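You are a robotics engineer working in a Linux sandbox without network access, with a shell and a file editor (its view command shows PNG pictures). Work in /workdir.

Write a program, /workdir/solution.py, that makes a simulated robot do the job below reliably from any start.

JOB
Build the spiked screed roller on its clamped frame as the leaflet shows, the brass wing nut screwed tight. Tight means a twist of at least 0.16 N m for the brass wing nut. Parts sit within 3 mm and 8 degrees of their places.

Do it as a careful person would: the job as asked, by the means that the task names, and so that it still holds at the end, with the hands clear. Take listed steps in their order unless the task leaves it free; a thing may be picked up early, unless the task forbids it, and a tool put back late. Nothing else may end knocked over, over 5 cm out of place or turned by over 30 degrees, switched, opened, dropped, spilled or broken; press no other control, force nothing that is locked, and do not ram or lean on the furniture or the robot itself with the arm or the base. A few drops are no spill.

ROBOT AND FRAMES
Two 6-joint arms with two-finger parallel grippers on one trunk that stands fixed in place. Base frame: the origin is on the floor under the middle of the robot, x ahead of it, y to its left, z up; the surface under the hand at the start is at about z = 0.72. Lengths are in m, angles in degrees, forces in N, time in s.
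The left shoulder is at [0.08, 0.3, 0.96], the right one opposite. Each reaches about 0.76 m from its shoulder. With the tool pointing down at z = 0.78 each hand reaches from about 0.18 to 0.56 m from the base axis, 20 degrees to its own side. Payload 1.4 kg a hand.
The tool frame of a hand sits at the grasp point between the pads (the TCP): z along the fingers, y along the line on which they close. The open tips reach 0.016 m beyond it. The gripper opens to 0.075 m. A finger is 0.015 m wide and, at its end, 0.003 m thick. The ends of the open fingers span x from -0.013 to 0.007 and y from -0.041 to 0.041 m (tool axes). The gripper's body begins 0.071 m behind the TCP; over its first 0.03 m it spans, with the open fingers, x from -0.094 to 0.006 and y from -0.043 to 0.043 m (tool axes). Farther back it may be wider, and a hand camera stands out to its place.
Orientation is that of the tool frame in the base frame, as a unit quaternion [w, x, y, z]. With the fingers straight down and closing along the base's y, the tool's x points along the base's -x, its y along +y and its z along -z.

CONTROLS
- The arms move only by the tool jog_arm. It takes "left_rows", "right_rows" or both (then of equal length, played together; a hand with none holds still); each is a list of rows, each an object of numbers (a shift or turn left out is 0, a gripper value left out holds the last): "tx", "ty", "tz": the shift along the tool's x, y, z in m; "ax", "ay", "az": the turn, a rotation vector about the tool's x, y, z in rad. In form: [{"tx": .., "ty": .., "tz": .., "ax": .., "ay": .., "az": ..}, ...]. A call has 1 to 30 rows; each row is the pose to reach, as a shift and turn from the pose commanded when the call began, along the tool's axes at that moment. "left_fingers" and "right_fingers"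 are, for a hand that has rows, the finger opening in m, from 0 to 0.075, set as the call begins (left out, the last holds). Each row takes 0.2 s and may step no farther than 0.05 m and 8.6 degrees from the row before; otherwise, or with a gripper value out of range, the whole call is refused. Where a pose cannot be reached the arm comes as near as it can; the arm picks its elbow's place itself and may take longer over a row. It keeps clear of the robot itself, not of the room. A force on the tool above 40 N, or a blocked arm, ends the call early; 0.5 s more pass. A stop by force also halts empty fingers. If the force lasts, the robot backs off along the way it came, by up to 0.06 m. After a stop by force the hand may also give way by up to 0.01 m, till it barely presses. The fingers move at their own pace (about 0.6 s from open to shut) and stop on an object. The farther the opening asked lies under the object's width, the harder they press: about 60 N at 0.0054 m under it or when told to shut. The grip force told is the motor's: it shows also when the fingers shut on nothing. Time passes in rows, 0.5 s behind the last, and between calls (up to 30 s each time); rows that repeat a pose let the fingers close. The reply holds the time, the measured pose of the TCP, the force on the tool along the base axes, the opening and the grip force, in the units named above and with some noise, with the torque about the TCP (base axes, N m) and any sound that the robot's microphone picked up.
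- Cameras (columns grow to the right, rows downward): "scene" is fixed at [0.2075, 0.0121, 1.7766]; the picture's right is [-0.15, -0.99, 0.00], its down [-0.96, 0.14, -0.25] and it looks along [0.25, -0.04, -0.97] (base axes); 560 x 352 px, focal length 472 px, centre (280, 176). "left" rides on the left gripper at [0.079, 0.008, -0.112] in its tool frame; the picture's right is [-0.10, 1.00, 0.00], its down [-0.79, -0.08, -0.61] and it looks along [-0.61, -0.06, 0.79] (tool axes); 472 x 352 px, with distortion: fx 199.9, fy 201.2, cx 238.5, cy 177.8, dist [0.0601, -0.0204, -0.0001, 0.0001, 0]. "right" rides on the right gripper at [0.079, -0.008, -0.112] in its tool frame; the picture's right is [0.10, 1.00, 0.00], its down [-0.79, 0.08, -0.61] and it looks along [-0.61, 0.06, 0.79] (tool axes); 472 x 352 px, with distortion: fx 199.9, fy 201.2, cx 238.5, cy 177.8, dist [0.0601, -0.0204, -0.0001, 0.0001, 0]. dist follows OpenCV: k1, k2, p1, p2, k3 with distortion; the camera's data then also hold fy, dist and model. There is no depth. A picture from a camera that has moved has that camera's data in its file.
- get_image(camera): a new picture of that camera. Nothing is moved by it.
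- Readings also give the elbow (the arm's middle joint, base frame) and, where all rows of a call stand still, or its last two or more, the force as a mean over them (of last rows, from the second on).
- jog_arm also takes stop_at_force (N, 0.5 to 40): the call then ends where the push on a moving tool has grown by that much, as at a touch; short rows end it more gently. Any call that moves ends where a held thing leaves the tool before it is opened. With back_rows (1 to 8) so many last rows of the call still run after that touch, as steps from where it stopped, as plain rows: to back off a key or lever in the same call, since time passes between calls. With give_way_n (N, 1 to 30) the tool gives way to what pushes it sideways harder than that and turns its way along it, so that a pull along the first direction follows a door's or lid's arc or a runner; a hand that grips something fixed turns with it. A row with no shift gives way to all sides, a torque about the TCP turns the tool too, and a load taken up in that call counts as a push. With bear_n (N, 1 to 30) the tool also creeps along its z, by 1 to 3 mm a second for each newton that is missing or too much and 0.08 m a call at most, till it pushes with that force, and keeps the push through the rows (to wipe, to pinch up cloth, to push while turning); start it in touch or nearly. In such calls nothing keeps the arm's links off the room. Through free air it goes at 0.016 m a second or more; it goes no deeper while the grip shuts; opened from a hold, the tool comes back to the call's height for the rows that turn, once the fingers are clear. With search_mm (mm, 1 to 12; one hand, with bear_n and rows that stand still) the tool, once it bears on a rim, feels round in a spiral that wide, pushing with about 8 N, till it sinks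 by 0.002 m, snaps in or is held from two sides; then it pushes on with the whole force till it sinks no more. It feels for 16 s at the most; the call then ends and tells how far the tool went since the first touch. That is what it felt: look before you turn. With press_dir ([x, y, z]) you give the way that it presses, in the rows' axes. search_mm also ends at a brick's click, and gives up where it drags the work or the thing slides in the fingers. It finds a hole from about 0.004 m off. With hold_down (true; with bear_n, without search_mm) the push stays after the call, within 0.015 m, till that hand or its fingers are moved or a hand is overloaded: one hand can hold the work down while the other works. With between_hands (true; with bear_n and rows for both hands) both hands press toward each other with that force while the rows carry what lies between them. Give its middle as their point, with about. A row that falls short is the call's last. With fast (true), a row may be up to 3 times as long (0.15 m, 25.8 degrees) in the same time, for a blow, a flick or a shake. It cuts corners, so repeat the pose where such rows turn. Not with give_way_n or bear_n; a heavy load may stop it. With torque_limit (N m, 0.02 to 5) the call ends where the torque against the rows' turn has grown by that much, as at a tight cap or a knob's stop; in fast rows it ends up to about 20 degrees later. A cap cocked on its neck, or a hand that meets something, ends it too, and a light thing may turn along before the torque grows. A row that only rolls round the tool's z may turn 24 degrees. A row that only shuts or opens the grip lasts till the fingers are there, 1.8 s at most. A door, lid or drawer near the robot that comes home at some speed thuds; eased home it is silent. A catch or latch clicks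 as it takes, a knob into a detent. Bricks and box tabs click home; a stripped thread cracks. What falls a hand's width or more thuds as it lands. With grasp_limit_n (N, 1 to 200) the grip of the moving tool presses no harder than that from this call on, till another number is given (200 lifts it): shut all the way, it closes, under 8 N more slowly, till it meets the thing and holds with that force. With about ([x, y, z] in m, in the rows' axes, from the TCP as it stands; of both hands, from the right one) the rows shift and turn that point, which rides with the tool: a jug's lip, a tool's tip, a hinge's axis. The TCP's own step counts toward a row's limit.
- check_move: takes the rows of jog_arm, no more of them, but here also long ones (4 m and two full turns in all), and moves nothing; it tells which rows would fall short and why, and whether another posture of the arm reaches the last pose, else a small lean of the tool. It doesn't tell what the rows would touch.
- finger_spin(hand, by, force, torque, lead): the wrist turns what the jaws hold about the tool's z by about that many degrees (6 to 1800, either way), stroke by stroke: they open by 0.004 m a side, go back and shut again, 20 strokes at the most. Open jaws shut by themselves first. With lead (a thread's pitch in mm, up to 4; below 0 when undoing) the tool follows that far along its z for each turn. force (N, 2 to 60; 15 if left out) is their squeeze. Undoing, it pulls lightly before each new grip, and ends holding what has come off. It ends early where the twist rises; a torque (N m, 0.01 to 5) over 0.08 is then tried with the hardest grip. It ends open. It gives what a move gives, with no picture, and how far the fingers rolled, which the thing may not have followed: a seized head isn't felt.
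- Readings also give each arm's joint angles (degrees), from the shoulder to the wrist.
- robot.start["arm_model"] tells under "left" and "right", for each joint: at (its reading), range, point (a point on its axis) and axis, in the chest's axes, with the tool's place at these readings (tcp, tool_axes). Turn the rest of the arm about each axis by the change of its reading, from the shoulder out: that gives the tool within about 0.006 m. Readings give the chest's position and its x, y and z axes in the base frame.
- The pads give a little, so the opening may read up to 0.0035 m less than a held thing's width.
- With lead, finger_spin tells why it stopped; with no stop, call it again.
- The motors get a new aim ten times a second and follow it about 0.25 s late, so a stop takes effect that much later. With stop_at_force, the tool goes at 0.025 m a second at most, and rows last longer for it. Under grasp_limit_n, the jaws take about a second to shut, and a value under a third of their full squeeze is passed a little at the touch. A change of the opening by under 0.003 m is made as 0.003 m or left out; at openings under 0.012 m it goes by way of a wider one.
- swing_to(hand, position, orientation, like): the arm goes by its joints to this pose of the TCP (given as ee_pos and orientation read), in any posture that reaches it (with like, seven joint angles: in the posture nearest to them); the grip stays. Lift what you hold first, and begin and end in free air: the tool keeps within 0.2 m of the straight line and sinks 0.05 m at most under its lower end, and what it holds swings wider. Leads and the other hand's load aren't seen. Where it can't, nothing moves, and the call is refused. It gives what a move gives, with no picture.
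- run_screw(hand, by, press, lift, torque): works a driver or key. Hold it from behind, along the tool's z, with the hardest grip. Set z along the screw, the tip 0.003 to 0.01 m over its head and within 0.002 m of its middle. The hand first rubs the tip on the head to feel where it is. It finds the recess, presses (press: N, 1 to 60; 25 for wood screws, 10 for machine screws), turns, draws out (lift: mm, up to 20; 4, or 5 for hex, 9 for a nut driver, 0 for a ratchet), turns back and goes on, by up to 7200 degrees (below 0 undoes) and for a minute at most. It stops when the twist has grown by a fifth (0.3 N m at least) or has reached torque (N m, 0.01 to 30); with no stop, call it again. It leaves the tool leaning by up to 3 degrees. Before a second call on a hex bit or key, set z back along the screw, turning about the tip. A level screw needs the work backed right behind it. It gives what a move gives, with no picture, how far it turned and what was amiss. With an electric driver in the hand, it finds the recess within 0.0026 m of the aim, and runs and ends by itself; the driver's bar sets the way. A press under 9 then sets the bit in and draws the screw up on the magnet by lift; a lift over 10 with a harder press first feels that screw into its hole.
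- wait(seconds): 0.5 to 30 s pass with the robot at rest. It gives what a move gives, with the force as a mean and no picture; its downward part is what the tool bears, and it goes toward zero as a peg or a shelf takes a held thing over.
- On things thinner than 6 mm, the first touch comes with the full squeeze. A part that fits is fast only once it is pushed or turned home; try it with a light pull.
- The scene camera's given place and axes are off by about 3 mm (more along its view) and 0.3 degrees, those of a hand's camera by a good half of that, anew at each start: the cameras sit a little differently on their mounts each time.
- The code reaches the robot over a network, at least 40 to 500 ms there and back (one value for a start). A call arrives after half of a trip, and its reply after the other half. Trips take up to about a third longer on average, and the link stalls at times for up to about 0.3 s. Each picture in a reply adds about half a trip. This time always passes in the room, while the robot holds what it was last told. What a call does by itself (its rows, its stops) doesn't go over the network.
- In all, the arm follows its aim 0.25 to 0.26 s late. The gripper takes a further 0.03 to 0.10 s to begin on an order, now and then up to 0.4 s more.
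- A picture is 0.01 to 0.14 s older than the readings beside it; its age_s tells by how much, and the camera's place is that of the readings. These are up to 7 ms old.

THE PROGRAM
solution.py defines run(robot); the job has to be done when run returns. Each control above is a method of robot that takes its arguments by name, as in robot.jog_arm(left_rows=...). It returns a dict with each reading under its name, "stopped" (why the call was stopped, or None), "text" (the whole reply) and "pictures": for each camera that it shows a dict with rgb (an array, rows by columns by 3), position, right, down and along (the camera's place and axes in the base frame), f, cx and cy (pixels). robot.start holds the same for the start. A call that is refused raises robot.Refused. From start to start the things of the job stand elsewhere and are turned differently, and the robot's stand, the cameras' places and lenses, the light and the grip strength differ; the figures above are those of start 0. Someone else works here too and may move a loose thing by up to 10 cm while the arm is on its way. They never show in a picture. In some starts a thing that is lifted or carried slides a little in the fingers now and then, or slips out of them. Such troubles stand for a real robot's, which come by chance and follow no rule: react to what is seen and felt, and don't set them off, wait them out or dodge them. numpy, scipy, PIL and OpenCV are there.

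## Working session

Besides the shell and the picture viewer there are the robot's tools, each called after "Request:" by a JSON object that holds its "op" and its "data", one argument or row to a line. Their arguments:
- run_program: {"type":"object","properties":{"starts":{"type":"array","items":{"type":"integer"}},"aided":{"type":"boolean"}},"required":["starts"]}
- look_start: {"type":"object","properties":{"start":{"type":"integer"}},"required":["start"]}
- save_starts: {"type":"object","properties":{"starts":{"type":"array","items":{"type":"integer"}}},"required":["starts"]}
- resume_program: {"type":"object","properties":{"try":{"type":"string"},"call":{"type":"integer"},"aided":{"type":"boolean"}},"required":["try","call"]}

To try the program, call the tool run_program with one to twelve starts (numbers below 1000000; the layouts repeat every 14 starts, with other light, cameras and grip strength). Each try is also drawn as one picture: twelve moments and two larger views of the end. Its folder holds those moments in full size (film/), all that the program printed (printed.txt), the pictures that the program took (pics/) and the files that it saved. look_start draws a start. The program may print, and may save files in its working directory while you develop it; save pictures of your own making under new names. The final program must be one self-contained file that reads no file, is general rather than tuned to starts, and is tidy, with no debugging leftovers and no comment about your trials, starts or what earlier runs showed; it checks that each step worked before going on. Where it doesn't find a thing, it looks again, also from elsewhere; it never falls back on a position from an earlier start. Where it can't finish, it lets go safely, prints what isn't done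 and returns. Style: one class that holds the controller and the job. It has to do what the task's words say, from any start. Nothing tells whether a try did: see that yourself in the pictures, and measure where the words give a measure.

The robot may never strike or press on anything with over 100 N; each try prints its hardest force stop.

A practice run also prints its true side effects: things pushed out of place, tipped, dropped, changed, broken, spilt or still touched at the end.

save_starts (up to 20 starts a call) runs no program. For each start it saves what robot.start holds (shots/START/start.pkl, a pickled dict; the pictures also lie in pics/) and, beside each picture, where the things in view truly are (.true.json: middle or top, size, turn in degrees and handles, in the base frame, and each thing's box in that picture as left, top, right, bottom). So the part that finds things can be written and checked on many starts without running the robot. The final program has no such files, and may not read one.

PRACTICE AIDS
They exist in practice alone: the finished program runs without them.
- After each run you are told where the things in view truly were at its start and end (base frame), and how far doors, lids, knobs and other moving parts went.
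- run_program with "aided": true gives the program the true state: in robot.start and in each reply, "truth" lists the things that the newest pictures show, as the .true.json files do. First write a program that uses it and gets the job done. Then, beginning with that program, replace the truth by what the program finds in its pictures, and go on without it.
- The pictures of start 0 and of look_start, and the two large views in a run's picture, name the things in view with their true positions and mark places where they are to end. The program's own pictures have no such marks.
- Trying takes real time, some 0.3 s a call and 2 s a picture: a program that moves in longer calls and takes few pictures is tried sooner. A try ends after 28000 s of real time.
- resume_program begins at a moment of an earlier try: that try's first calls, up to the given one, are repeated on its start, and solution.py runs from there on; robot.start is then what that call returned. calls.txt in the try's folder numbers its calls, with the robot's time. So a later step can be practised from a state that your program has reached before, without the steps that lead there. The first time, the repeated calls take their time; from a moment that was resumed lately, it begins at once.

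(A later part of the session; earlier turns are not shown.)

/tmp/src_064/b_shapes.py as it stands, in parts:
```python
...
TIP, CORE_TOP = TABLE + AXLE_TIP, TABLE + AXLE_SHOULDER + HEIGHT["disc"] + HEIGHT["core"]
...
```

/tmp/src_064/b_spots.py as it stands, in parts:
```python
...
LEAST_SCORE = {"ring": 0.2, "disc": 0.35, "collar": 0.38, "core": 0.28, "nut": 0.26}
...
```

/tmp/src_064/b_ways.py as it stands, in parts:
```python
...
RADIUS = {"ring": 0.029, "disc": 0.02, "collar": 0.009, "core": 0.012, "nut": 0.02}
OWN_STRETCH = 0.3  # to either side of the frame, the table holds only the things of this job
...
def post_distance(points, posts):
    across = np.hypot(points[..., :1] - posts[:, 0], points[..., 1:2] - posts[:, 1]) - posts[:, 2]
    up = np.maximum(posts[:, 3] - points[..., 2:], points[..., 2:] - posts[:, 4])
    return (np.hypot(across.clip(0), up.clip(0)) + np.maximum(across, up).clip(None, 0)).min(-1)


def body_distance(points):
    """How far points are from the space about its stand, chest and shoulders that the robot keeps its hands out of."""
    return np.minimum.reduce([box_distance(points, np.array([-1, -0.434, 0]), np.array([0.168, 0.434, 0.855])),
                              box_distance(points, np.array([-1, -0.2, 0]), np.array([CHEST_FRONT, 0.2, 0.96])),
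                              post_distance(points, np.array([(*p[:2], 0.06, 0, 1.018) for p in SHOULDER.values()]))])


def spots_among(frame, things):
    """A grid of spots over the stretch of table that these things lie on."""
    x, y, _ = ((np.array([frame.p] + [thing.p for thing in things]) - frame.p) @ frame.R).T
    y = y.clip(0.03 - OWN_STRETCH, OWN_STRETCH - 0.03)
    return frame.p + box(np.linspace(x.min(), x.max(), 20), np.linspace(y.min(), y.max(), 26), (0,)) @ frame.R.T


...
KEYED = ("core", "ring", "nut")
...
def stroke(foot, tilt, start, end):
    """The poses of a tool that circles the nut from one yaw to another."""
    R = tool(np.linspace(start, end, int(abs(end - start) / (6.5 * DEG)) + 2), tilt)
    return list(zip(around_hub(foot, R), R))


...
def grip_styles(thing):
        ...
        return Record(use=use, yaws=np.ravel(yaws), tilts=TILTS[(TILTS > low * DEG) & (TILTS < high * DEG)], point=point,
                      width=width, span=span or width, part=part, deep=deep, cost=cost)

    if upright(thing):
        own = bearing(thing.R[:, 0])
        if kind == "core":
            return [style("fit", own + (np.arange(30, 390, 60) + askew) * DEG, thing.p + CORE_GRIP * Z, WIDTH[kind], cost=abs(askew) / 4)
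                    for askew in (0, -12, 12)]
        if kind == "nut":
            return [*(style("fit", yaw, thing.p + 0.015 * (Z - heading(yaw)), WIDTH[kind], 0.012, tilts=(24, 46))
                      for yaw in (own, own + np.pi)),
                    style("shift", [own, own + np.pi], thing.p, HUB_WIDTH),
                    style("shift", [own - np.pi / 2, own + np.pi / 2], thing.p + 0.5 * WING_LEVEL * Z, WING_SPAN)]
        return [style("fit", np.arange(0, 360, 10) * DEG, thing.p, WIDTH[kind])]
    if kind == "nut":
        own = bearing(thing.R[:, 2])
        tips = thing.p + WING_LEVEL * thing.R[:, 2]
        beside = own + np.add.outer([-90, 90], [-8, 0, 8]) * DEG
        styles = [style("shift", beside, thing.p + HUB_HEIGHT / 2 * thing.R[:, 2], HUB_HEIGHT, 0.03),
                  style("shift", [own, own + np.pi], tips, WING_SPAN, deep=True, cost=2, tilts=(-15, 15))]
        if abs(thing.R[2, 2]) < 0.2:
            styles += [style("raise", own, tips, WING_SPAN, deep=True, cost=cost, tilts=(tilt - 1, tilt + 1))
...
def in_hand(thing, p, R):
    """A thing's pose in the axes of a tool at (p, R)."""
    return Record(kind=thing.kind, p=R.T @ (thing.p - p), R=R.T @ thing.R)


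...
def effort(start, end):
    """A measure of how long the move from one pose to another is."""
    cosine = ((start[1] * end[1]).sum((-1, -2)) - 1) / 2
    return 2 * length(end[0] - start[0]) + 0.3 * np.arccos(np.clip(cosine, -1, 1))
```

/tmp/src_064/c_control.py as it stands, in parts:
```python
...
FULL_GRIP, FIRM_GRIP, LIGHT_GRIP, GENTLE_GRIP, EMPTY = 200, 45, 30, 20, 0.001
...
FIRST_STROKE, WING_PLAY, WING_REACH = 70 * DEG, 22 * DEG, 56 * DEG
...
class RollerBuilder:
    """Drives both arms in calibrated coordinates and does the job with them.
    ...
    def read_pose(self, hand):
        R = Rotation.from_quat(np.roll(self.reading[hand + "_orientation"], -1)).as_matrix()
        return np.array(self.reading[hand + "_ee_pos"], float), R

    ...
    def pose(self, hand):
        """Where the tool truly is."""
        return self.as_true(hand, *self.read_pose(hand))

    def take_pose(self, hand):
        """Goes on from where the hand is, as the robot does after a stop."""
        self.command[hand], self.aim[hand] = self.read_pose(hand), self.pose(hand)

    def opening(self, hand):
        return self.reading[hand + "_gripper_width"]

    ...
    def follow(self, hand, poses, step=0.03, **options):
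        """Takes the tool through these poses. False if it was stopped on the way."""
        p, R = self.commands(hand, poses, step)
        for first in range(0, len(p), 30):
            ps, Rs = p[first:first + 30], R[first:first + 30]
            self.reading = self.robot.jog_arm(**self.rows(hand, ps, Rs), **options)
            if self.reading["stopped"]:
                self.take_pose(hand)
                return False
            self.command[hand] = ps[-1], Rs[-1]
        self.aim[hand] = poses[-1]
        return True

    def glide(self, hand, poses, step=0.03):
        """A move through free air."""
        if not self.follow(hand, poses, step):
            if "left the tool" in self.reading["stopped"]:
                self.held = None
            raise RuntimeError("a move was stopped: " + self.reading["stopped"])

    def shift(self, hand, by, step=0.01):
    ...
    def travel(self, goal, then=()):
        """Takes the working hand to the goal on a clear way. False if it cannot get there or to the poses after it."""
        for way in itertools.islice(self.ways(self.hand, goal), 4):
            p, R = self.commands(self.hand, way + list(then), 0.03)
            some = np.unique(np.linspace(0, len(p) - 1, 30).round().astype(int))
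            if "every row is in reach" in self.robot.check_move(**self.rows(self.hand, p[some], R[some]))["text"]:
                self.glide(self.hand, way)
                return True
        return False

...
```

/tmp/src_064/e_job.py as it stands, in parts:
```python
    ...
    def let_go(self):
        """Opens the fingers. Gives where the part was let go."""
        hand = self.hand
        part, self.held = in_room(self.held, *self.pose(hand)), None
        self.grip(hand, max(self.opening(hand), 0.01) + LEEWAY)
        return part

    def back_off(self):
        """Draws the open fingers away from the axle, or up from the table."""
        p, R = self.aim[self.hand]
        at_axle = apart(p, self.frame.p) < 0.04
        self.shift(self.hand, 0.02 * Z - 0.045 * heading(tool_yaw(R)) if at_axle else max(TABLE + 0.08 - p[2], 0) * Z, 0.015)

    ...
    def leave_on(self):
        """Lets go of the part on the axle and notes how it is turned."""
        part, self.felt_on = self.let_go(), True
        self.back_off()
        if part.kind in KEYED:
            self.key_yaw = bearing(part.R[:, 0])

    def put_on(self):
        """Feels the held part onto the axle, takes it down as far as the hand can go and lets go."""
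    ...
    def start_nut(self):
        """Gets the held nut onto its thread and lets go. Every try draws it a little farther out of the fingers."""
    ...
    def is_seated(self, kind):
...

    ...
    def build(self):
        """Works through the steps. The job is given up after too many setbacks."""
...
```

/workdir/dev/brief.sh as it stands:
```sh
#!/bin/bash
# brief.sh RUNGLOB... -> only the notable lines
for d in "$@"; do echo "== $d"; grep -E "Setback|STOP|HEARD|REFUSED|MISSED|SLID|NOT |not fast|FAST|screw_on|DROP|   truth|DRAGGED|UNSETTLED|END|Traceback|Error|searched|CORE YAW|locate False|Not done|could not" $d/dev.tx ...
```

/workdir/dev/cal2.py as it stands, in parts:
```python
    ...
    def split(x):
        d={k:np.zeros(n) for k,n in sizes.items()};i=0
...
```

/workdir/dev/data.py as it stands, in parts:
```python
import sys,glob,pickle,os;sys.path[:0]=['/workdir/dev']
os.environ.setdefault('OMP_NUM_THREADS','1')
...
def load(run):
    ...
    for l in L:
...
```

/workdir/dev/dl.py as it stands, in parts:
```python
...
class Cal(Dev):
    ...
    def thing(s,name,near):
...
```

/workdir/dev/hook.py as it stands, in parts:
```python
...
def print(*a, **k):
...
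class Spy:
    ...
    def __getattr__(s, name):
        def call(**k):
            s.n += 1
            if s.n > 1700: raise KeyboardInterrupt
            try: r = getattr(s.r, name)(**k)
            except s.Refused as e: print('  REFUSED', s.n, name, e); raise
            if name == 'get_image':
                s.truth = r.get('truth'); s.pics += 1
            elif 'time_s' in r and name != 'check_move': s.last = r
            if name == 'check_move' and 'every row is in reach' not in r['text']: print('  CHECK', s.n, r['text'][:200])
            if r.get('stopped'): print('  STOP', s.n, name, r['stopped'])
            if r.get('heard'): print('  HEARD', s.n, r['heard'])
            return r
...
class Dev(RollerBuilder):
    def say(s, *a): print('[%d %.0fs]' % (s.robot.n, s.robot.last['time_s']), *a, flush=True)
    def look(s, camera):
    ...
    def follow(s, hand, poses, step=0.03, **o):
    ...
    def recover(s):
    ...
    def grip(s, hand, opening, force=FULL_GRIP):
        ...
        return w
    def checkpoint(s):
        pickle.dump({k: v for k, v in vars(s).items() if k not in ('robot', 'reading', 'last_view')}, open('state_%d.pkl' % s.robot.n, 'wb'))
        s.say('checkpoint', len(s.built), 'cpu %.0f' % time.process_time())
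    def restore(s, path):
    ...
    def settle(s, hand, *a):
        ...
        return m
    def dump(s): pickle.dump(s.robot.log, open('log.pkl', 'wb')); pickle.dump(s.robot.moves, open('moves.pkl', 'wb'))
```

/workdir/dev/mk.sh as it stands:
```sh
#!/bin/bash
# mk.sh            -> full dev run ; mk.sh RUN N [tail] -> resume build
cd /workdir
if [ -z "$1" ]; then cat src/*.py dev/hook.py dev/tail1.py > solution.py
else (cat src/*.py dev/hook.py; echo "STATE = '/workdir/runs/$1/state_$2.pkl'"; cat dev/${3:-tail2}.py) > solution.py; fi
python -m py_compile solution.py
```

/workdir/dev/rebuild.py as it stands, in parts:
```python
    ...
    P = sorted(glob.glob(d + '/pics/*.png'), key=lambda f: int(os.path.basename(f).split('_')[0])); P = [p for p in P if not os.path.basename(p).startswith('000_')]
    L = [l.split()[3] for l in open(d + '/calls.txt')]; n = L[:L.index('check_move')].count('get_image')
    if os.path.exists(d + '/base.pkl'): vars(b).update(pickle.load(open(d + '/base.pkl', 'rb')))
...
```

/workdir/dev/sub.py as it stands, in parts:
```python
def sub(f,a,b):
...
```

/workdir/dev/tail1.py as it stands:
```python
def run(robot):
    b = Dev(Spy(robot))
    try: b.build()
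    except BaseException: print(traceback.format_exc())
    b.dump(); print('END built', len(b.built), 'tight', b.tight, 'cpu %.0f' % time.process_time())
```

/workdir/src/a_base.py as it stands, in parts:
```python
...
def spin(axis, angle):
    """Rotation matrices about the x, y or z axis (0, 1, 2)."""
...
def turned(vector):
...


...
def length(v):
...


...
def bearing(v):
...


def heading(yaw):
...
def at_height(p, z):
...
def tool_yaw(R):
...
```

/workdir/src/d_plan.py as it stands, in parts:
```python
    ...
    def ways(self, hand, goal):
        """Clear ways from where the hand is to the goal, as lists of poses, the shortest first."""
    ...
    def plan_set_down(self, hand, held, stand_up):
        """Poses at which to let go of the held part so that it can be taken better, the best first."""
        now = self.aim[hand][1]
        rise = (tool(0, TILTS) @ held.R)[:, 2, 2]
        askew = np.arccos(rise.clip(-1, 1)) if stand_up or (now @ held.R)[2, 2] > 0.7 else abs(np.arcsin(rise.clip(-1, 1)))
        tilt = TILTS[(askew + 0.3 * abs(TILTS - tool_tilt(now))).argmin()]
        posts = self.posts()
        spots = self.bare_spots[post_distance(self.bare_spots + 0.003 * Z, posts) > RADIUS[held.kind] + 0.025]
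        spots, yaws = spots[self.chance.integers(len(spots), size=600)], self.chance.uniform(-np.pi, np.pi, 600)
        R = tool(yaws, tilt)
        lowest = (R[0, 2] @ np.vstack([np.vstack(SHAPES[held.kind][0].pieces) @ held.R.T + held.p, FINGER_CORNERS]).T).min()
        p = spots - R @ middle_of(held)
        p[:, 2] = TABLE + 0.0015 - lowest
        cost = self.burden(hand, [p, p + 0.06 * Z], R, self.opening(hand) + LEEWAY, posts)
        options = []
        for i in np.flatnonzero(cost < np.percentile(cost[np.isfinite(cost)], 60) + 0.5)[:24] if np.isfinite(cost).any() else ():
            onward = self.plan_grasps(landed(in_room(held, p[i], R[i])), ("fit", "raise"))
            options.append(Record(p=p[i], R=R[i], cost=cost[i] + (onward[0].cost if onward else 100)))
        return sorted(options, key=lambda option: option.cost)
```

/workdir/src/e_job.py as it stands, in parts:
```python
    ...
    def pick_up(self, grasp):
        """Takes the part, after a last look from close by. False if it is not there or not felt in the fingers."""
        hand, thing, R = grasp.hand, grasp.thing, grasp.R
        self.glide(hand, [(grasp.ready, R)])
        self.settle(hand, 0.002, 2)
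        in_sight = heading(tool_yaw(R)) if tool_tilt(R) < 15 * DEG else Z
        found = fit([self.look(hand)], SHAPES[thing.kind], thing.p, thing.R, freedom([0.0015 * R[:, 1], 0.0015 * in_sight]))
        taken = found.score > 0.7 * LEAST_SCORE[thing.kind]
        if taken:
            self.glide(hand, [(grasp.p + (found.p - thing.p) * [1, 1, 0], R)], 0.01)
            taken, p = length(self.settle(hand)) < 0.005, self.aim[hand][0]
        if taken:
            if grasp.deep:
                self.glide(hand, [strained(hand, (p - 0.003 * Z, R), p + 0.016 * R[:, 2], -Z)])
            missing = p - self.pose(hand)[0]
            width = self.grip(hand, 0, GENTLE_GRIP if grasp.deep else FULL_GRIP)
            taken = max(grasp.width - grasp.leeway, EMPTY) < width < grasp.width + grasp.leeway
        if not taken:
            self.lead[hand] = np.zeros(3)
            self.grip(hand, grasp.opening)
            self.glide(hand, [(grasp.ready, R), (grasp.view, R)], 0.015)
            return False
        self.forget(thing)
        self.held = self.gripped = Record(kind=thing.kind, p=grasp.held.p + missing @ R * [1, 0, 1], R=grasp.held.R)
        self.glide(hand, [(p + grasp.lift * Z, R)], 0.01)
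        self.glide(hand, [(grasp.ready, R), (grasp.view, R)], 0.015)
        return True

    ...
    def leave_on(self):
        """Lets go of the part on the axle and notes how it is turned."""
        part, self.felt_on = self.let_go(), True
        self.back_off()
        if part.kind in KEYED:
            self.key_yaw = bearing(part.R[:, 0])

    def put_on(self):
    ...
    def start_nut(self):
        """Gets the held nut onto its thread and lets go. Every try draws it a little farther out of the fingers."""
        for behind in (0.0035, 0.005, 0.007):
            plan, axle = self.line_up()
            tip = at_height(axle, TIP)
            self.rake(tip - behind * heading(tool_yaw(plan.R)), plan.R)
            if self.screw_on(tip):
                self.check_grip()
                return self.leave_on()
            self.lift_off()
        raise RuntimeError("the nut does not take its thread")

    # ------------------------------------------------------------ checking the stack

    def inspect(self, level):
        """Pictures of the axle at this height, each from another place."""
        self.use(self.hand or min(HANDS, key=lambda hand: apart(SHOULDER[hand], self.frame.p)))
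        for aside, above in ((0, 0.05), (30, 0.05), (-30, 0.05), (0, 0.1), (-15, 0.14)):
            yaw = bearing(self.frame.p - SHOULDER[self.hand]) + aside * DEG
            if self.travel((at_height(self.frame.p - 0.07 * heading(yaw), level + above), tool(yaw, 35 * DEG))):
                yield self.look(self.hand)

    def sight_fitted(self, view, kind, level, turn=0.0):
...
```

Request:
{"op": "resume_program", "data": {
  "try": "064_start306",
  "call": 6
}}

```text
start 306: the program ran to its end; ended at 33 s after 14 calls; force stops 0; side effects: none; picture: runs/068_start306/film.png
truly, at the start (base frame, m): six-sided core middle [0.409, -0.333, 0.798], turned -142.0 degrees; spike ring middle [0.276, -0.126, 0.728], turned -67.0 degrees; spike ring middle [0.501, 0.037, 0.728], turned -25.0 degrees; spike ring middle [0.532, 0.138, 0.728], turned -85.0 degrees; spike ring middle [0.46, 0.207, 0.728], turned 7.0 degrees; spike ring middle [0.689, -0.011, 0.728], turned 147.0 degrees; spike ring middle [0.626, -0.156, 0.728], turned -40.0 degrees; spike ring middle [0.408, -0.021, 0.728], turned 17.0 degrees; end disc middle [0.356, -0.26, 0.726], turned -155.0 degrees; end disc middle [0.227, -0.209, 0.726], turned 45.0 degrees; steel collar middle [0.172, -0.146, 0.725], turned -42.0 degrees; brass wing nut middle [0.522, -0.294, 0.728], turned -92.0 degrees; peg block middle [0.409, -0.333, 0.74], turned -142.0 degrees; short walnut block middle [0.578, 0.235, 0.73], turned -136.0 degrees; roller leaflet middle [0.62, -0.393, 0.853], turned -135.0 degrees; oak sample middle [0.207, -0.455, 0.728], turned -48.0 degrees
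truly, at the end (base frame, m): six-sided core middle [0.409, -0.333, 0.798], turned -142.0 degrees; spike ring middle [0.276, -0.126, 0.728], turned -67.0 degrees; spike ring middle [0.501, 0.037, 0.728], turned -25.0 degrees; spike ring middle [0.301, 0.01, 0.728], turned 7.0 degrees; spike ring middle [0.532, 0.138, 0.728], turned -85.0 degrees; spike ring middle [0.46, 0.207, 0.728], turned 7.0 degrees; spike ring middle [0.689, -0.011, 0.728], turned 147.0 degrees; spike ring middle [0.626, -0.156, 0.728], turned -40.0 degrees; spike ring middle [0.408, -0.021, 0.728], turned 17.0 degrees; end disc middle [0.356, -0.26, 0.726], turned -155.0 degrees; end disc middle [0.227, -0.209, 0.726], turned 45.0 degrees; steel collar middle [0.172, -0.146, 0.725], turned -42.0 degrees; brass wing nut middle [0.522, -0.294, 0.728], turned -92.0 degrees; peg block middle [0.409, -0.333, 0.74], turned -142.0 degrees; oak sample middle [0.207, -0.455, 0.728], turned -48.0 degrees; walnut sample middle [0.161, -0.515, 0.728], turned -47.0 degrees
truly, parts that move: blue mailer left lid wing turns from 90 (shut) to 0 (open) degrees: 0 at the start, 0 to 0 on the way, 0 at the end
the robot's body; short by 0.007 m and 0.0 degrees)", "right joints allow a turn about the tool's z of: [50.0, 0.0]"] ['stopped', 'text', 'time_s', 'right hand out of reach, approached as far as the arm can', "right joints allow a turn about the tool's z of", 'pictures']
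0.205 None off [17.1252 -8.3924 29.4641] ["right hand out of reach, approached as far as the arm can: row 1 (row 1: the arm would meet the robot's body; short by 0.007 m and 0.0 degrees)", "right joints allow a turn about the tool's z of: [50.0, 0.0]"] ['stopped', 'text', 'time_s', 'right hand out of reach, approached as far as the arm can', "right joints allow a turn about the tool's z of", 'pictures']
0.2 None off [21.9475 -8.4554  9.3869] ["right hand out of reach, approached as far as the arm can: row 1 (row 1: the arm would meet the robot's body; short by 0.007 m and 0.0 degrees)", "right joints allow a turn about the tool's z of: [50.0, 0.0]"] ['stopped', 'text', 'time_s', 'right hand out of reach, approached as far as the arm can', "right joints allow a turn about the tool's z of", 'pictures']
0.2 None off [23.8451 -8.1987 26.2529] ["right hand out of reach, approached as far as the arm can: row 1 (row 1: the arm would meet the robot's body; short by 0.003 m and 0.0 degrees)", "right joints allow a turn about the tool's z of: [50.0, 0.0]"] ['stopped', 'text', 'time_s', 'right hand out of reach, approached as far as the arm can', "right joints allow a turn about the tool's z of", 'pictures']
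0.19 None off [33.5741 -8.4695  6.1533] ["right hand out of reach, approached as far as the arm can: row 1 (row 1: the arm would meet the robot's body; short by 0.008 m and 0.0 degrees)", "right joints allow a turn about the tool's z of: [50.0, 0.0]"] ['stopped', 'text', 'time_s', 'right hand out of reach, approached as far as the arm can', "right joints allow a turn about the tool's z of", 'pictures']
0.19 None off [33.6825 -8.4127 26.2263] ["right hand out of reach, approached as far as the arm can: row 1 (row 1: the arm would meet the robot's body; short by 0.007 m and 0.0 degrees)", "right joints allow a turn about the tool's z of: [50.0, 0.0]"] ['stopped', 'text', 'time_s', 'right hand out of reach, approached as far as the arm can', "right joints allow a turn about the tool's z of", 'pictures']
back None off [31.6948 -7.0694 25.6041] ["right joints allow a turn about the tool's z of: [240.0, 0.0]"] ['stopped', 'text', 'time_s', "right joints allow a turn about the tool's z of", 'pictures']
```

```bash
cd /workdir; cat src/*.py > solution.py; cat runs/06[89]_start306/printed.txt | cut -c1-520
```

```text
view None off [1.1974 1.9545 1.8823] ["right joints allow a turn about the tool's z of: [190.0, 0.0]"] ['stopped', 'text', 'time_s', "right joints allow a turn about the tool's z of", 'pictures']
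0.22 None off [ 3.6855 -8.8327 12.5353] ["right hand out of reach, approached as far as the arm can: row 5 (row 5: the arm would meet the robot's body; short by 0.005 m and 0.0 degrees)", "right joints allow a turn about the tool's z of: [50.0, 0.0]"] ['stopped', 'text', 'time_s', 'right hand out of reach, approached as far as the arm can', "right joints allow a turn about the tool's z of", 'pictures']
0.22 None off [ 3.262  -8.0761 29.5903] ["right hand out of reach, approached as far as the arm can: row 1 (row 1: the arm would meet the robot's body; short by 0.004 m and 0.0 degrees)", "right joints allow a turn about the tool's z of: [50.0, 0.0]"] ['stopped', 'text', 'time_s', 'right hand out of reach, approached as far as the arm can', "right joints allow a turn about the tool's z of", 'pictures']
0.215 None off [ 6.9019 -8.4378  9.4254] ["right hand out of reach, approached as far as the arm can: row 1 (row 1: the arm would meet the robot's body; short by 0.007 m and 0.0 degrees)", "right joints allow a turn about the tool's z of: [50.0, 0.0]"] ['stopped', 'text', 'time_s', 'right hand out of reach, approached as far as the arm can', "right joints allow a turn about the tool's z of", 'pictures']
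0.215 None off [ 7.0836 -8.3812 29.4828] ["right hand out of reach, approached as far as the arm can: row 1 (row 1: the arm would meet the robot's body; short by 0.007 m and 0.0 degrees)", "right joints allow a turn about the tool's z of: [50.0, 0.0]"] ['stopped', 'text', 'time_s', 'right hand out of reach, approached as far as the arm can', "right joints allow a turn about the tool's z of", 'pictures']
0.21 None off [11.9178 -8.4432  9.4141] ["right hand out of reach, approached as far as the arm can: row 1 (row 1: the arm would meet the robot's body; short by 0.006 m and 0.0 degrees)", "right joints allow a turn about the tool's z of: [50.0, 0.0]"] ['stopped', 'text', 'time_s', 'right hand out of reach, approached as far as the arm can', "right joints allow a turn about the tool's z of", 'pictures']
0.21 None off [12.1046 -8.3866 29.4741] ["right hand out of reach, approached as far as the arm can: row 1 (row 1: the arm would meet the robot's body; short by 0.007 m and 0.0 degrees)", "right joints allow a turn about the tool's z of: [50.0, 0.0]"] ['stopped', 'text', 'time_s', 'right hand out of reach, approached as far as the arm can', "right joints allow a turn about the tool's z of", 'pictures']
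0.205 None off [16.933  -8.4491  9.4013] ["right hand out of reach, approached as far as the arm can: row 1 (row 1: the arm would meet the robot's body; short by 0.007 m and 0.0 degrees)", "right joints allow a turn about the tool's z of: [50.0, 0.0]"] ['stopped', 'text', 'time_s', 'right hand out of reach, approached as far as the arm can', "right joints allow a turn about the tool's z of", 'pictures']
0.205 None off [17.1252 -8.3924 29.4641] ["right hand out of reach, approached as far as the arm can: row 1 (row 1: the arm would meet the robot's body; short by 0.007 m and 0.0 degrees)", "right joints allow a turn about the tool's z of: [50.0, 0.0]"] ['stopped', 'text', 'time_s', 'right hand out of reach, approached as far as the arm can', "right joints allow a turn about the tool's z of", 'pictures']
0.2 None off [21.9475 -8.4554  9.3869] ["right hand out of reach, approached as far as the arm can: row 1 (row 1: the arm would meet the robot's body; short by 0.007 m and 0.0 degrees)", "right joints allow a turn about the tool's z of: [50.0, 0.0]"] ['stopped', 'text', 'time_s', 'right hand out of reach, approached as far as the arm can', "right joints allow a turn about the tool's z of", 'pictures']
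0.2 None off [23.8451 -8.1987 26.2529] ["right hand out of reach, approached as far as the arm can: row 1 (row 1: the arm would meet the robot's body; short by 0.003 m and 0.0 degrees)", "right joints allow a turn about the tool's z of: [50.0, 0.0]"] ['stopped', 'text', 'time_s', 'right hand out of reach, approached as far as the arm can', "right joints allow a turn about the tool's z of", 'pictures']
0.19 None off [33.5741 -8.4695  6.1533] ["right hand out of reach, approached as far as the arm can: row 1 (row 1: the arm would meet the robot's body; short by 0.008 m and 0.0 degrees)", "right joints allow a turn about the tool's z of: [50.0, 0.0]"] ['stopped', 'text', 'time_s', 'right hand out of reach, approached as far as the arm can', "right joints allow a turn about the tool's z of", 'pictures']
0.19 None off [33.6825 -8.4127 26.2263] ["right hand out of reach, approached as far as the arm can: row 1 (row 1: the arm would meet the robot's body; short by 0.007 m and 0.0 degrees)", "right joints allow a turn about the tool's z of: [50.0, 0.0]"] ['stopped', 'text', 'time_s', 'right hand out of reach, approached as far as the arm can', "right joints allow a turn about the tool's z of", 'pictures']
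back None off [31.6948 -7.0694 25.6041] ["right joints allow a turn about the tool's z of: [240.0, 0.0]"] ['stopped', 'text', 'time_s', "right joints allow a turn about the tool's z of", 'pictures']
```

```bash
cd /workdir
cat > /tmp/e.py <<'E'
import sys; sys.path.insert(0,'/workdir/dev')
from sub import sub
sub('src/c_control.py','''        """Takes the tool through these poses. False if it was stopped on the way."""''','''        """Takes the tool through these poses. False if it was stopped on the way, or came to the end of its reach."""''')
sub('src/c_control.py','''            if self.reading["stopped"]:
                self.take_pose(hand)
                return False
            self.command''','''            if self.reading["stopped"] or "out of reach" in self.reading["text"]:
                self.take_pose(hand)
                return False
            self.command''')
sub('src/c_control.py','''        """A move through free air."""
        if not self.follow(hand, poses, step):
            if "left the tool" in self.reading["stopped"]:
                self.held = None
            raise RuntimeError("a move was stopped: " + self.reading["stopped"])
''','''        """A move that has to get to its end, or nearly."""
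        if self.follow(hand, poses, step):
            return
        stopped = self.reading["stopped"]
        if stopped and "left the tool" in stopped:
            self.held = None
        if stopped or effort(self.pose(hand), poses[-1]) > 0.04:
            raise RuntimeError("a move was cut short: %s" % (stopped or "out of reach"))
        self.aim[hand] = poses[-1]
''')
sub('src/c_control.py','''        for way in itertools.islice(self.ways(self.hand, goal), 4):''','''        if effort(self.command[self.hand], self.read_pose(self.hand)) > 0.025:
            self.take_pose(self.hand)
            self.lead[self.hand] = np.zeros(3)
        for way in itertools.islice(self.ways(self.hand, goal), 4):''')
sub('src/e_job.py','''        taken = found.score > 0.7 * LEAST_SCORE[thing.kind]
        if taken:
            self.glide(hand, [(grasp.p + (found.p - thing.p) * [1, 1, 0], R)], 0.01)
            taken, p = length(self.settle(hand)) < 0.005, self.aim[hand][0]
        if taken:
''','''        p = grasp.p + (found.p - thing.p) * [1, 1, 0]
        taken = (found.score > 0.7 * LEAST_SCORE[thing.kind] and self.follow(hand, [(p, R)], 0.004)
                 and length(self.settle(hand)) < 0.005)
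        if taken:
''')
sub('src/e_job.py','''        """Lets go of the part on the axle and notes how it is turned."""
        part, self.felt_on = self.let_go(), True
        self.back_off()
        if part.kind in KEYED:
            self.key_yaw = bearing(part.R[:, 0])
''','''        """Lets go of the part on the axle and notes how it is turned. Gives the tool's pose at that moment."""
        pose, part, self.felt_on = self.aim[self.hand], self.let_go(), True
        self.back_off()
        if part.kind in KEYED:
            self.key_yaw = bearing(part.R[:, 0])
        return pose
''')
sub('src/e_job.py','''        raise RuntimeError("the nut does not take its thread")
''','''        raise RuntimeError("the nut does not take its thread")

    def take_nut_back(self, p, R):
        """Grips a nut that sits askew on the axle where it was let go, and undoes its first stroke."""
        hand, tip = self.hand, at_height(self.frame.p, TIP)
        if self.travel((p + 0.02 * Z - 0.045 * heading(tool_yaw(R)), R), then=[(p, R)]):
            self.glide(hand, [(p, R)], 0.006)
            self.settle(hand)
            if self.grip(hand, 0) > EMPTY:
                self.held, self.felt_on = self.gripped, False
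                self.glide(hand, [(tip + turn @ (p - tip), turn @ R) for turn in spin(2, np.linspace(0, FIRST_STROKE, 12))])
''')
sub('src/e_job.py','''        if kind == "nut":
            self.start_nut()
        else:
            self.put_on()
        if not self.is_seated(kind):
            raise''','''        left_at = self.start_nut() if kind == "nut" else self.put_on()
        if not self.is_seated(kind):
            if kind == "nut":
                self.take_nut_back(*left_at)
            raise''')
sub('src/b_ways.py','''    """A grid of spots over the stretch of table that these things lie on."""
    x, y, _ = ((np.array([frame.p] + [thing.p for thing in things]) - frame.p) @ frame.R).T
    y = y.clip(0.03 - OWN_STRETCH, OWN_STRETCH - 0.03)
''','''    """A grid of spots over the stretch of table that these things lie on, well away from its edge."""
    x, y, _ = ((np.array([frame.p] + [thing.p for thing in things]) - frame.p) @ frame.R).T
    x, y = x.clip(-0.14), y.clip(0.03 - OWN_STRETCH, OWN_STRETCH - 0.03)
''')
sub('src/d_plan.py','''        spots = self.bare_spots[post_distance(self.bare_spots + 0.003 * Z, posts) > RADIUS[held.kind] + 0.025]
''','''        spots = self.bare_spots[post_distance(self.bare_spots + 0.003 * Z, posts) > RADIUS[held.kind] + 0.025]
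        spots = spots[body_distance(spots) > 0.11]
''')
sub('dev/hook.py',"""            if r.get('heard')""","""            if name == 'jog_arm' and 'out of reach' in r['text']: print('  STOP SHORT', s.n, [l for l in r['text'].split('\\n') if 'out of reach' in l], [f.name for f in traceback.extract_stack()[-7:-1] if f.name not in ('follow', 'glide')])
            if r.get('heard')""")
sub('dev/hook.py',"""    def checkpoint(s):""","""    def take_pose(s, hand):
        if sys._getframe(1).f_code.co_name == 'travel': s.say('RESYNC', (s.read_pose(hand)[0] - s.command[hand][0]) * 1000, '%.3f' % effort(s.command[hand], s.read_pose(hand)))
        RollerBuilder.take_pose(s, hand)
    def checkpoint(s):""")
E
python /tmp/e.py; sed -i 's/|DRAGGED|/|DRAGGED|RESYNC|/' dev/brief.sh
cat > /tmp/t.py <<'E'
import sys; sys.path.insert(0,'/workdir/dev')
from data import *
# how large is the free-air 'effort' between command and reading at the start of travels (call followed by a check_move)?
E=[]
for f in sorted(glob.glob('/workdir/runs/06[23]*/moves.pkl')+glob.glob('/workdir/runs/057*/moves.pkl')):
    L=[l.split() for l in open(f.replace('moves.pkl','calls.txt'))]; kind={int(l[0]):l[3] for l in L}
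    for m in pickle.load(open(f,'rb')):
        if kind.get(m[0]+1)=='check_move': E.append(effort(m[2],m[3]))
print(len(E),np.percentile(E,[50,90,99,100])*1000)
E
python /tmp/t.py; cd dev; python rebuild.py 064_start305 581 12
```

```text
399 [ 6.99 12.   17.74 24.46]
[ 0.41 -0.09  0.72] [ 0.67 -0.07  0.72] [('nut', array([ 0.48, -0.2 ,  0.73]))]
```

```bash
cd /workdir; cat > dev/tail9.py <<'E'
def run(robot):
    b = Dev(Spy(robot)); b.restore(STATE); b.loose = []
    try:
        p, R = b.pose(b.hand)
        b.held = b.gripped = in_hand(Record(kind='nut', p=at_height(b.frame.p, TIP - 0.002), R=spin(2, tool_yaw(R))), p, R); print(b.held.p * 1000)
        pose = b.leave_on()
        if not b.is_seated('nut'):
            b.take_nut_back(*pose); b.say('taken back', b.held is not None, b.widths, b.opening(b.hand)); b.look(b.hand); b.misses = 1
            b.recover()
        b.build()
    except BaseException: print(traceback.format_exc())
    b.dump(); print('END built', len(b.built), 'tight', b.tight, 'cpu %.0f' % time.process_time())
E
dev/mk.sh 064_start305 581 tail9
```

```text
(no output)
```

Request:
{"op": "resume_program", "data": {
  "try": "064_start305",
  "call": 581,
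  "aided": true
}}

```text
start 305: the program ran to its end; ended at 1093 s after 152 calls; force stops 0; side effects: none; picture: runs/069_start305/film.png
truly, at the start (base frame, m): six-sided core middle [0.548, -0.232, 0.798], turned -91.0 degrees; spike ring middle [0.376, 0.006, 0.728], turned -18.0 degrees; spike ring middle [0.343, 0.177, 0.728], turned 164.0 degrees; spike ring middle [0.287, -0.181, 0.728], turned 72.0 degrees; spike ring middle [0.32, 0.09, 0.728], turned -84.0 degrees; spike ring middle [0.253, 0.174, 0.728], turned -107.0 degrees; spike ring middle [0.462, 0.064, 0.728], turned 174.0 degrees; spike ring middle [0.581, 0.006, 0.728], turned -7.0 degrees; spike ring middle [0.548, 0.148, 0.728], turned 160.0 degrees; end disc middle [0.283, -0.258, 0.726], turned -165.0 degrees; end disc middle [0.415, -0.383, 0.726], turned 33.0 degrees; steel collar middle [0.398, -0.28, 0.725], turned 180.0 degrees; brass wing nut middle [0.478, -0.218, 0.728], turned -35.0 degrees; square walnut block middle [0.363, 0.292, 0.73], turned -91.0 degrees; short walnut block middle [0.433, 0.275, 0.73], turned -89.0 degrees; long walnut block middle [0.433, 0.395, 0.73], turned -90.0 degrees
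truly, at the end (base frame, m): spike ring middle [0.408, -0.1, 0.782], turned -1.0 degrees; spike ring middle [0.408, -0.1, 0.893], turned 178.0 degrees; spike ring middle [0.408, -0.1, 0.814], turned -1.0 degrees; spike ring middle [0.408, -0.1, 0.829], turned -122.0 degrees; spike ring middle [0.408, -0.1, 0.877], turned -62.0 degrees; spike ring middle [0.408, -0.1, 0.798], turned 179.0 degrees; spike ring middle [0.408, -0.1, 0.845], turned 58.0 degrees; spike ring middle [0.408, -0.1, 0.861], turned 58.0 degrees; end disc middle [0.408, -0.1, 0.908], turned -157.0 degrees; brass wing nut middle [0.408, -0.1, 0.936], turned -130.0 degrees; blue mailer left front ear middle [0.265, -0.643, 0.721], turned to -0.0 degrees (shut 90.0, open 0.0); long walnut block middle [0.293, 0.395, 0.73], turned -90.0 degrees; blue mailer left inner wall middle [0.346, -0.564, 0.721], turned to -0.0 degrees (shut 90.0, open 0.0); blue mailer left wall top middle [0.346, -0.597, 0.721], turned to -0.0 degrees (shut 90.0, open 0.0); parquet frame middle [0.392, 0.6, 0.736], turned -90.0 degrees; blue mailer left outer wall middle [0.346, -0.631, 0.721], turned to -0.0 degrees (shut 90.0, open 0.0)
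truly, parts that move: blue mailer left inner wall turns from 90 (shut) to 0 (open) degrees: -0 at the start, -0 to -0 on the way, -0 at the end; blue mailer left outer wall turns from 90 (shut) to 0 (open) degrees: -0 at the start, -0 to -0 on the way, -0 at the end; blue mailer front wall turns from 90 (shut) to 0 (open) degrees: 0 at the start, 0 to 0 on the way, 0 at the end; blue mailer left front ear turns from 90 (shut) to 0 (open) degrees: -0 at the start, -0 to -0 on the way, -0 at the end; blue mailer left wall top turns from 90 (shut) to 0 (open) degrees: -0 at the start, -0 to -0 on the way, -0 at the end
```

```bash
cd /workdir; cat src/*.py > solution.py; cat $(ls -d runs/*_start305 | tail -1)/dev.txt | grep -v "rake " | cut -c1-260
```

```text
[11.8  0.6 34.4]
[583 794s] RESYNC [ -5.6  -4.3 -12.7] 0.046
[586 796s] NOT SEATED nut [('0.08', array([ 0.3, -0.4,  0.7]))] [(0.919, 'llar'), (0.94, ' nut')]
[586 796s] NOT SEATED nut [('0.10', array([ 0.7, -1.1, -0.6]))] [(0.919, 'llar'), (0.94, ' nut')]
[589 798s] NOT SEATED nut [('0.07', array([ 1.1, -0.6, -0.5]))] [(0.919, 'llar'), (0.94, ' nut')]
[589 798s] NOT SEATED nut [('0.14', array([ 2.6, -1.4, -3.7]))] [(0.919, 'llar'), (0.94, ' nut')]
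[592 800s] NOT SEATED nut [('0.26', array([ 0.1, -2.3,  1.9]))] [(0.919, 'llar'), (0.94, ' nut')]
[592 800s] NOT SEATED nut [('0.22', array([ 0. , -0.6, -0.6]))] [(0.919, 'llar'), (0.94, ' nut')]
[595 802s] NOT SEATED nut [('0.20', array([ 1.4, -2.2, -6.7]))] [(0.919, 'llar'), (0.94, ' nut')]
[595 802s] NOT SEATED nut [('0.19', array([ 0.8, -1.4, -0.7]))] [(0.919, 'llar'), (0.94, ' nut')]
[598 804s] NOT SEATED nut [('0.25', array([ 0.8, -2.7, -3.2]))] [(0.919, 'llar'), (0.94, ' nut')]
[598 804s] NOT SEATED nut [('0.25', array([ 0.5, -1.7,  2.2]))] [(0.919, 'llar'), (0.94, ' nut')]
[607 815s] taken back True [0.0242, 0.0022] 0.0022
[608 815s] checkpoint 12 cpu 1
[617 830s] UNSETTLED set_down [-1.6 -2.8 -2.6] lead [-5.5 -5.7 -9. ] F [0.7, 0.0, 2.1] q [50.1, 28.2, 0.0, 139.4, -27.6, 89.7, -0.3] 
[619 832s] set down nut [302.    5.2 720. ] upright
[621 834s] approach nut right fit yaw 53 tilt 40 cost 1.4 [302.    5.2 720. ]
[622 834s] locate True score 0.63/0.63 moved [ 2.4 -0.8  0. ] vs truth [4.1 5.6 0.5] tilt 0/0 dyaw 1
[632 844s] picked close look 0.63 [-0.   0.   0.5] widths [0.0022] lead [-3.7 -3.3 -4.9]
[636 848s] held [] change [0. 0. 0.] [0. 0. 0.] vs truth [ 6.4  4.4 -1. ] tilt 0/0 dyaw -0
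[665 887s] screw_on True raked to [ 1.8  0.7 -2.8] then [ 3.7 -1.2 -2.7] [951.4, 955.8, 956.5, 956.3] off 20 tilt 37 axle 0.25 at 0.6
[670 892s] SEATED nut [('0.53', array([ 0. , -0. ,  1.9]))] [(0.919, 'llar'), (0.943, ' nut')]
[670 892s] checkpoint 13 cpu 7
[675 896s] sight_nut [ 0.2 -0.2  1.1] 5.137937481265112 vs key 5 (np.float64(0.55), 0) (np.float64(0.48), -81)
  STOP 723 jog_arm stopped in row 15 (right hand): the torque grew by the amount asked; the commanded pose is now the measured one
[725 1085s] FAST idle -0.03 before 0.23 now 0.70 turned 0.4 w 0.0139 foot 0.9267
[730 1089s] SEATED nut [('0.45', array([-0. ,  0. , -0.1]))] [(0.919, 'llar'), (0.936, ' nut')]
The roller is built and its nut is tight.
END built 13 tight True cpu 8
```

```bash
cd /workdir; rm -rf /tmp/src_070; cp -r src /tmp/src_070; dev/mk.sh
```

```text
(no output)
```

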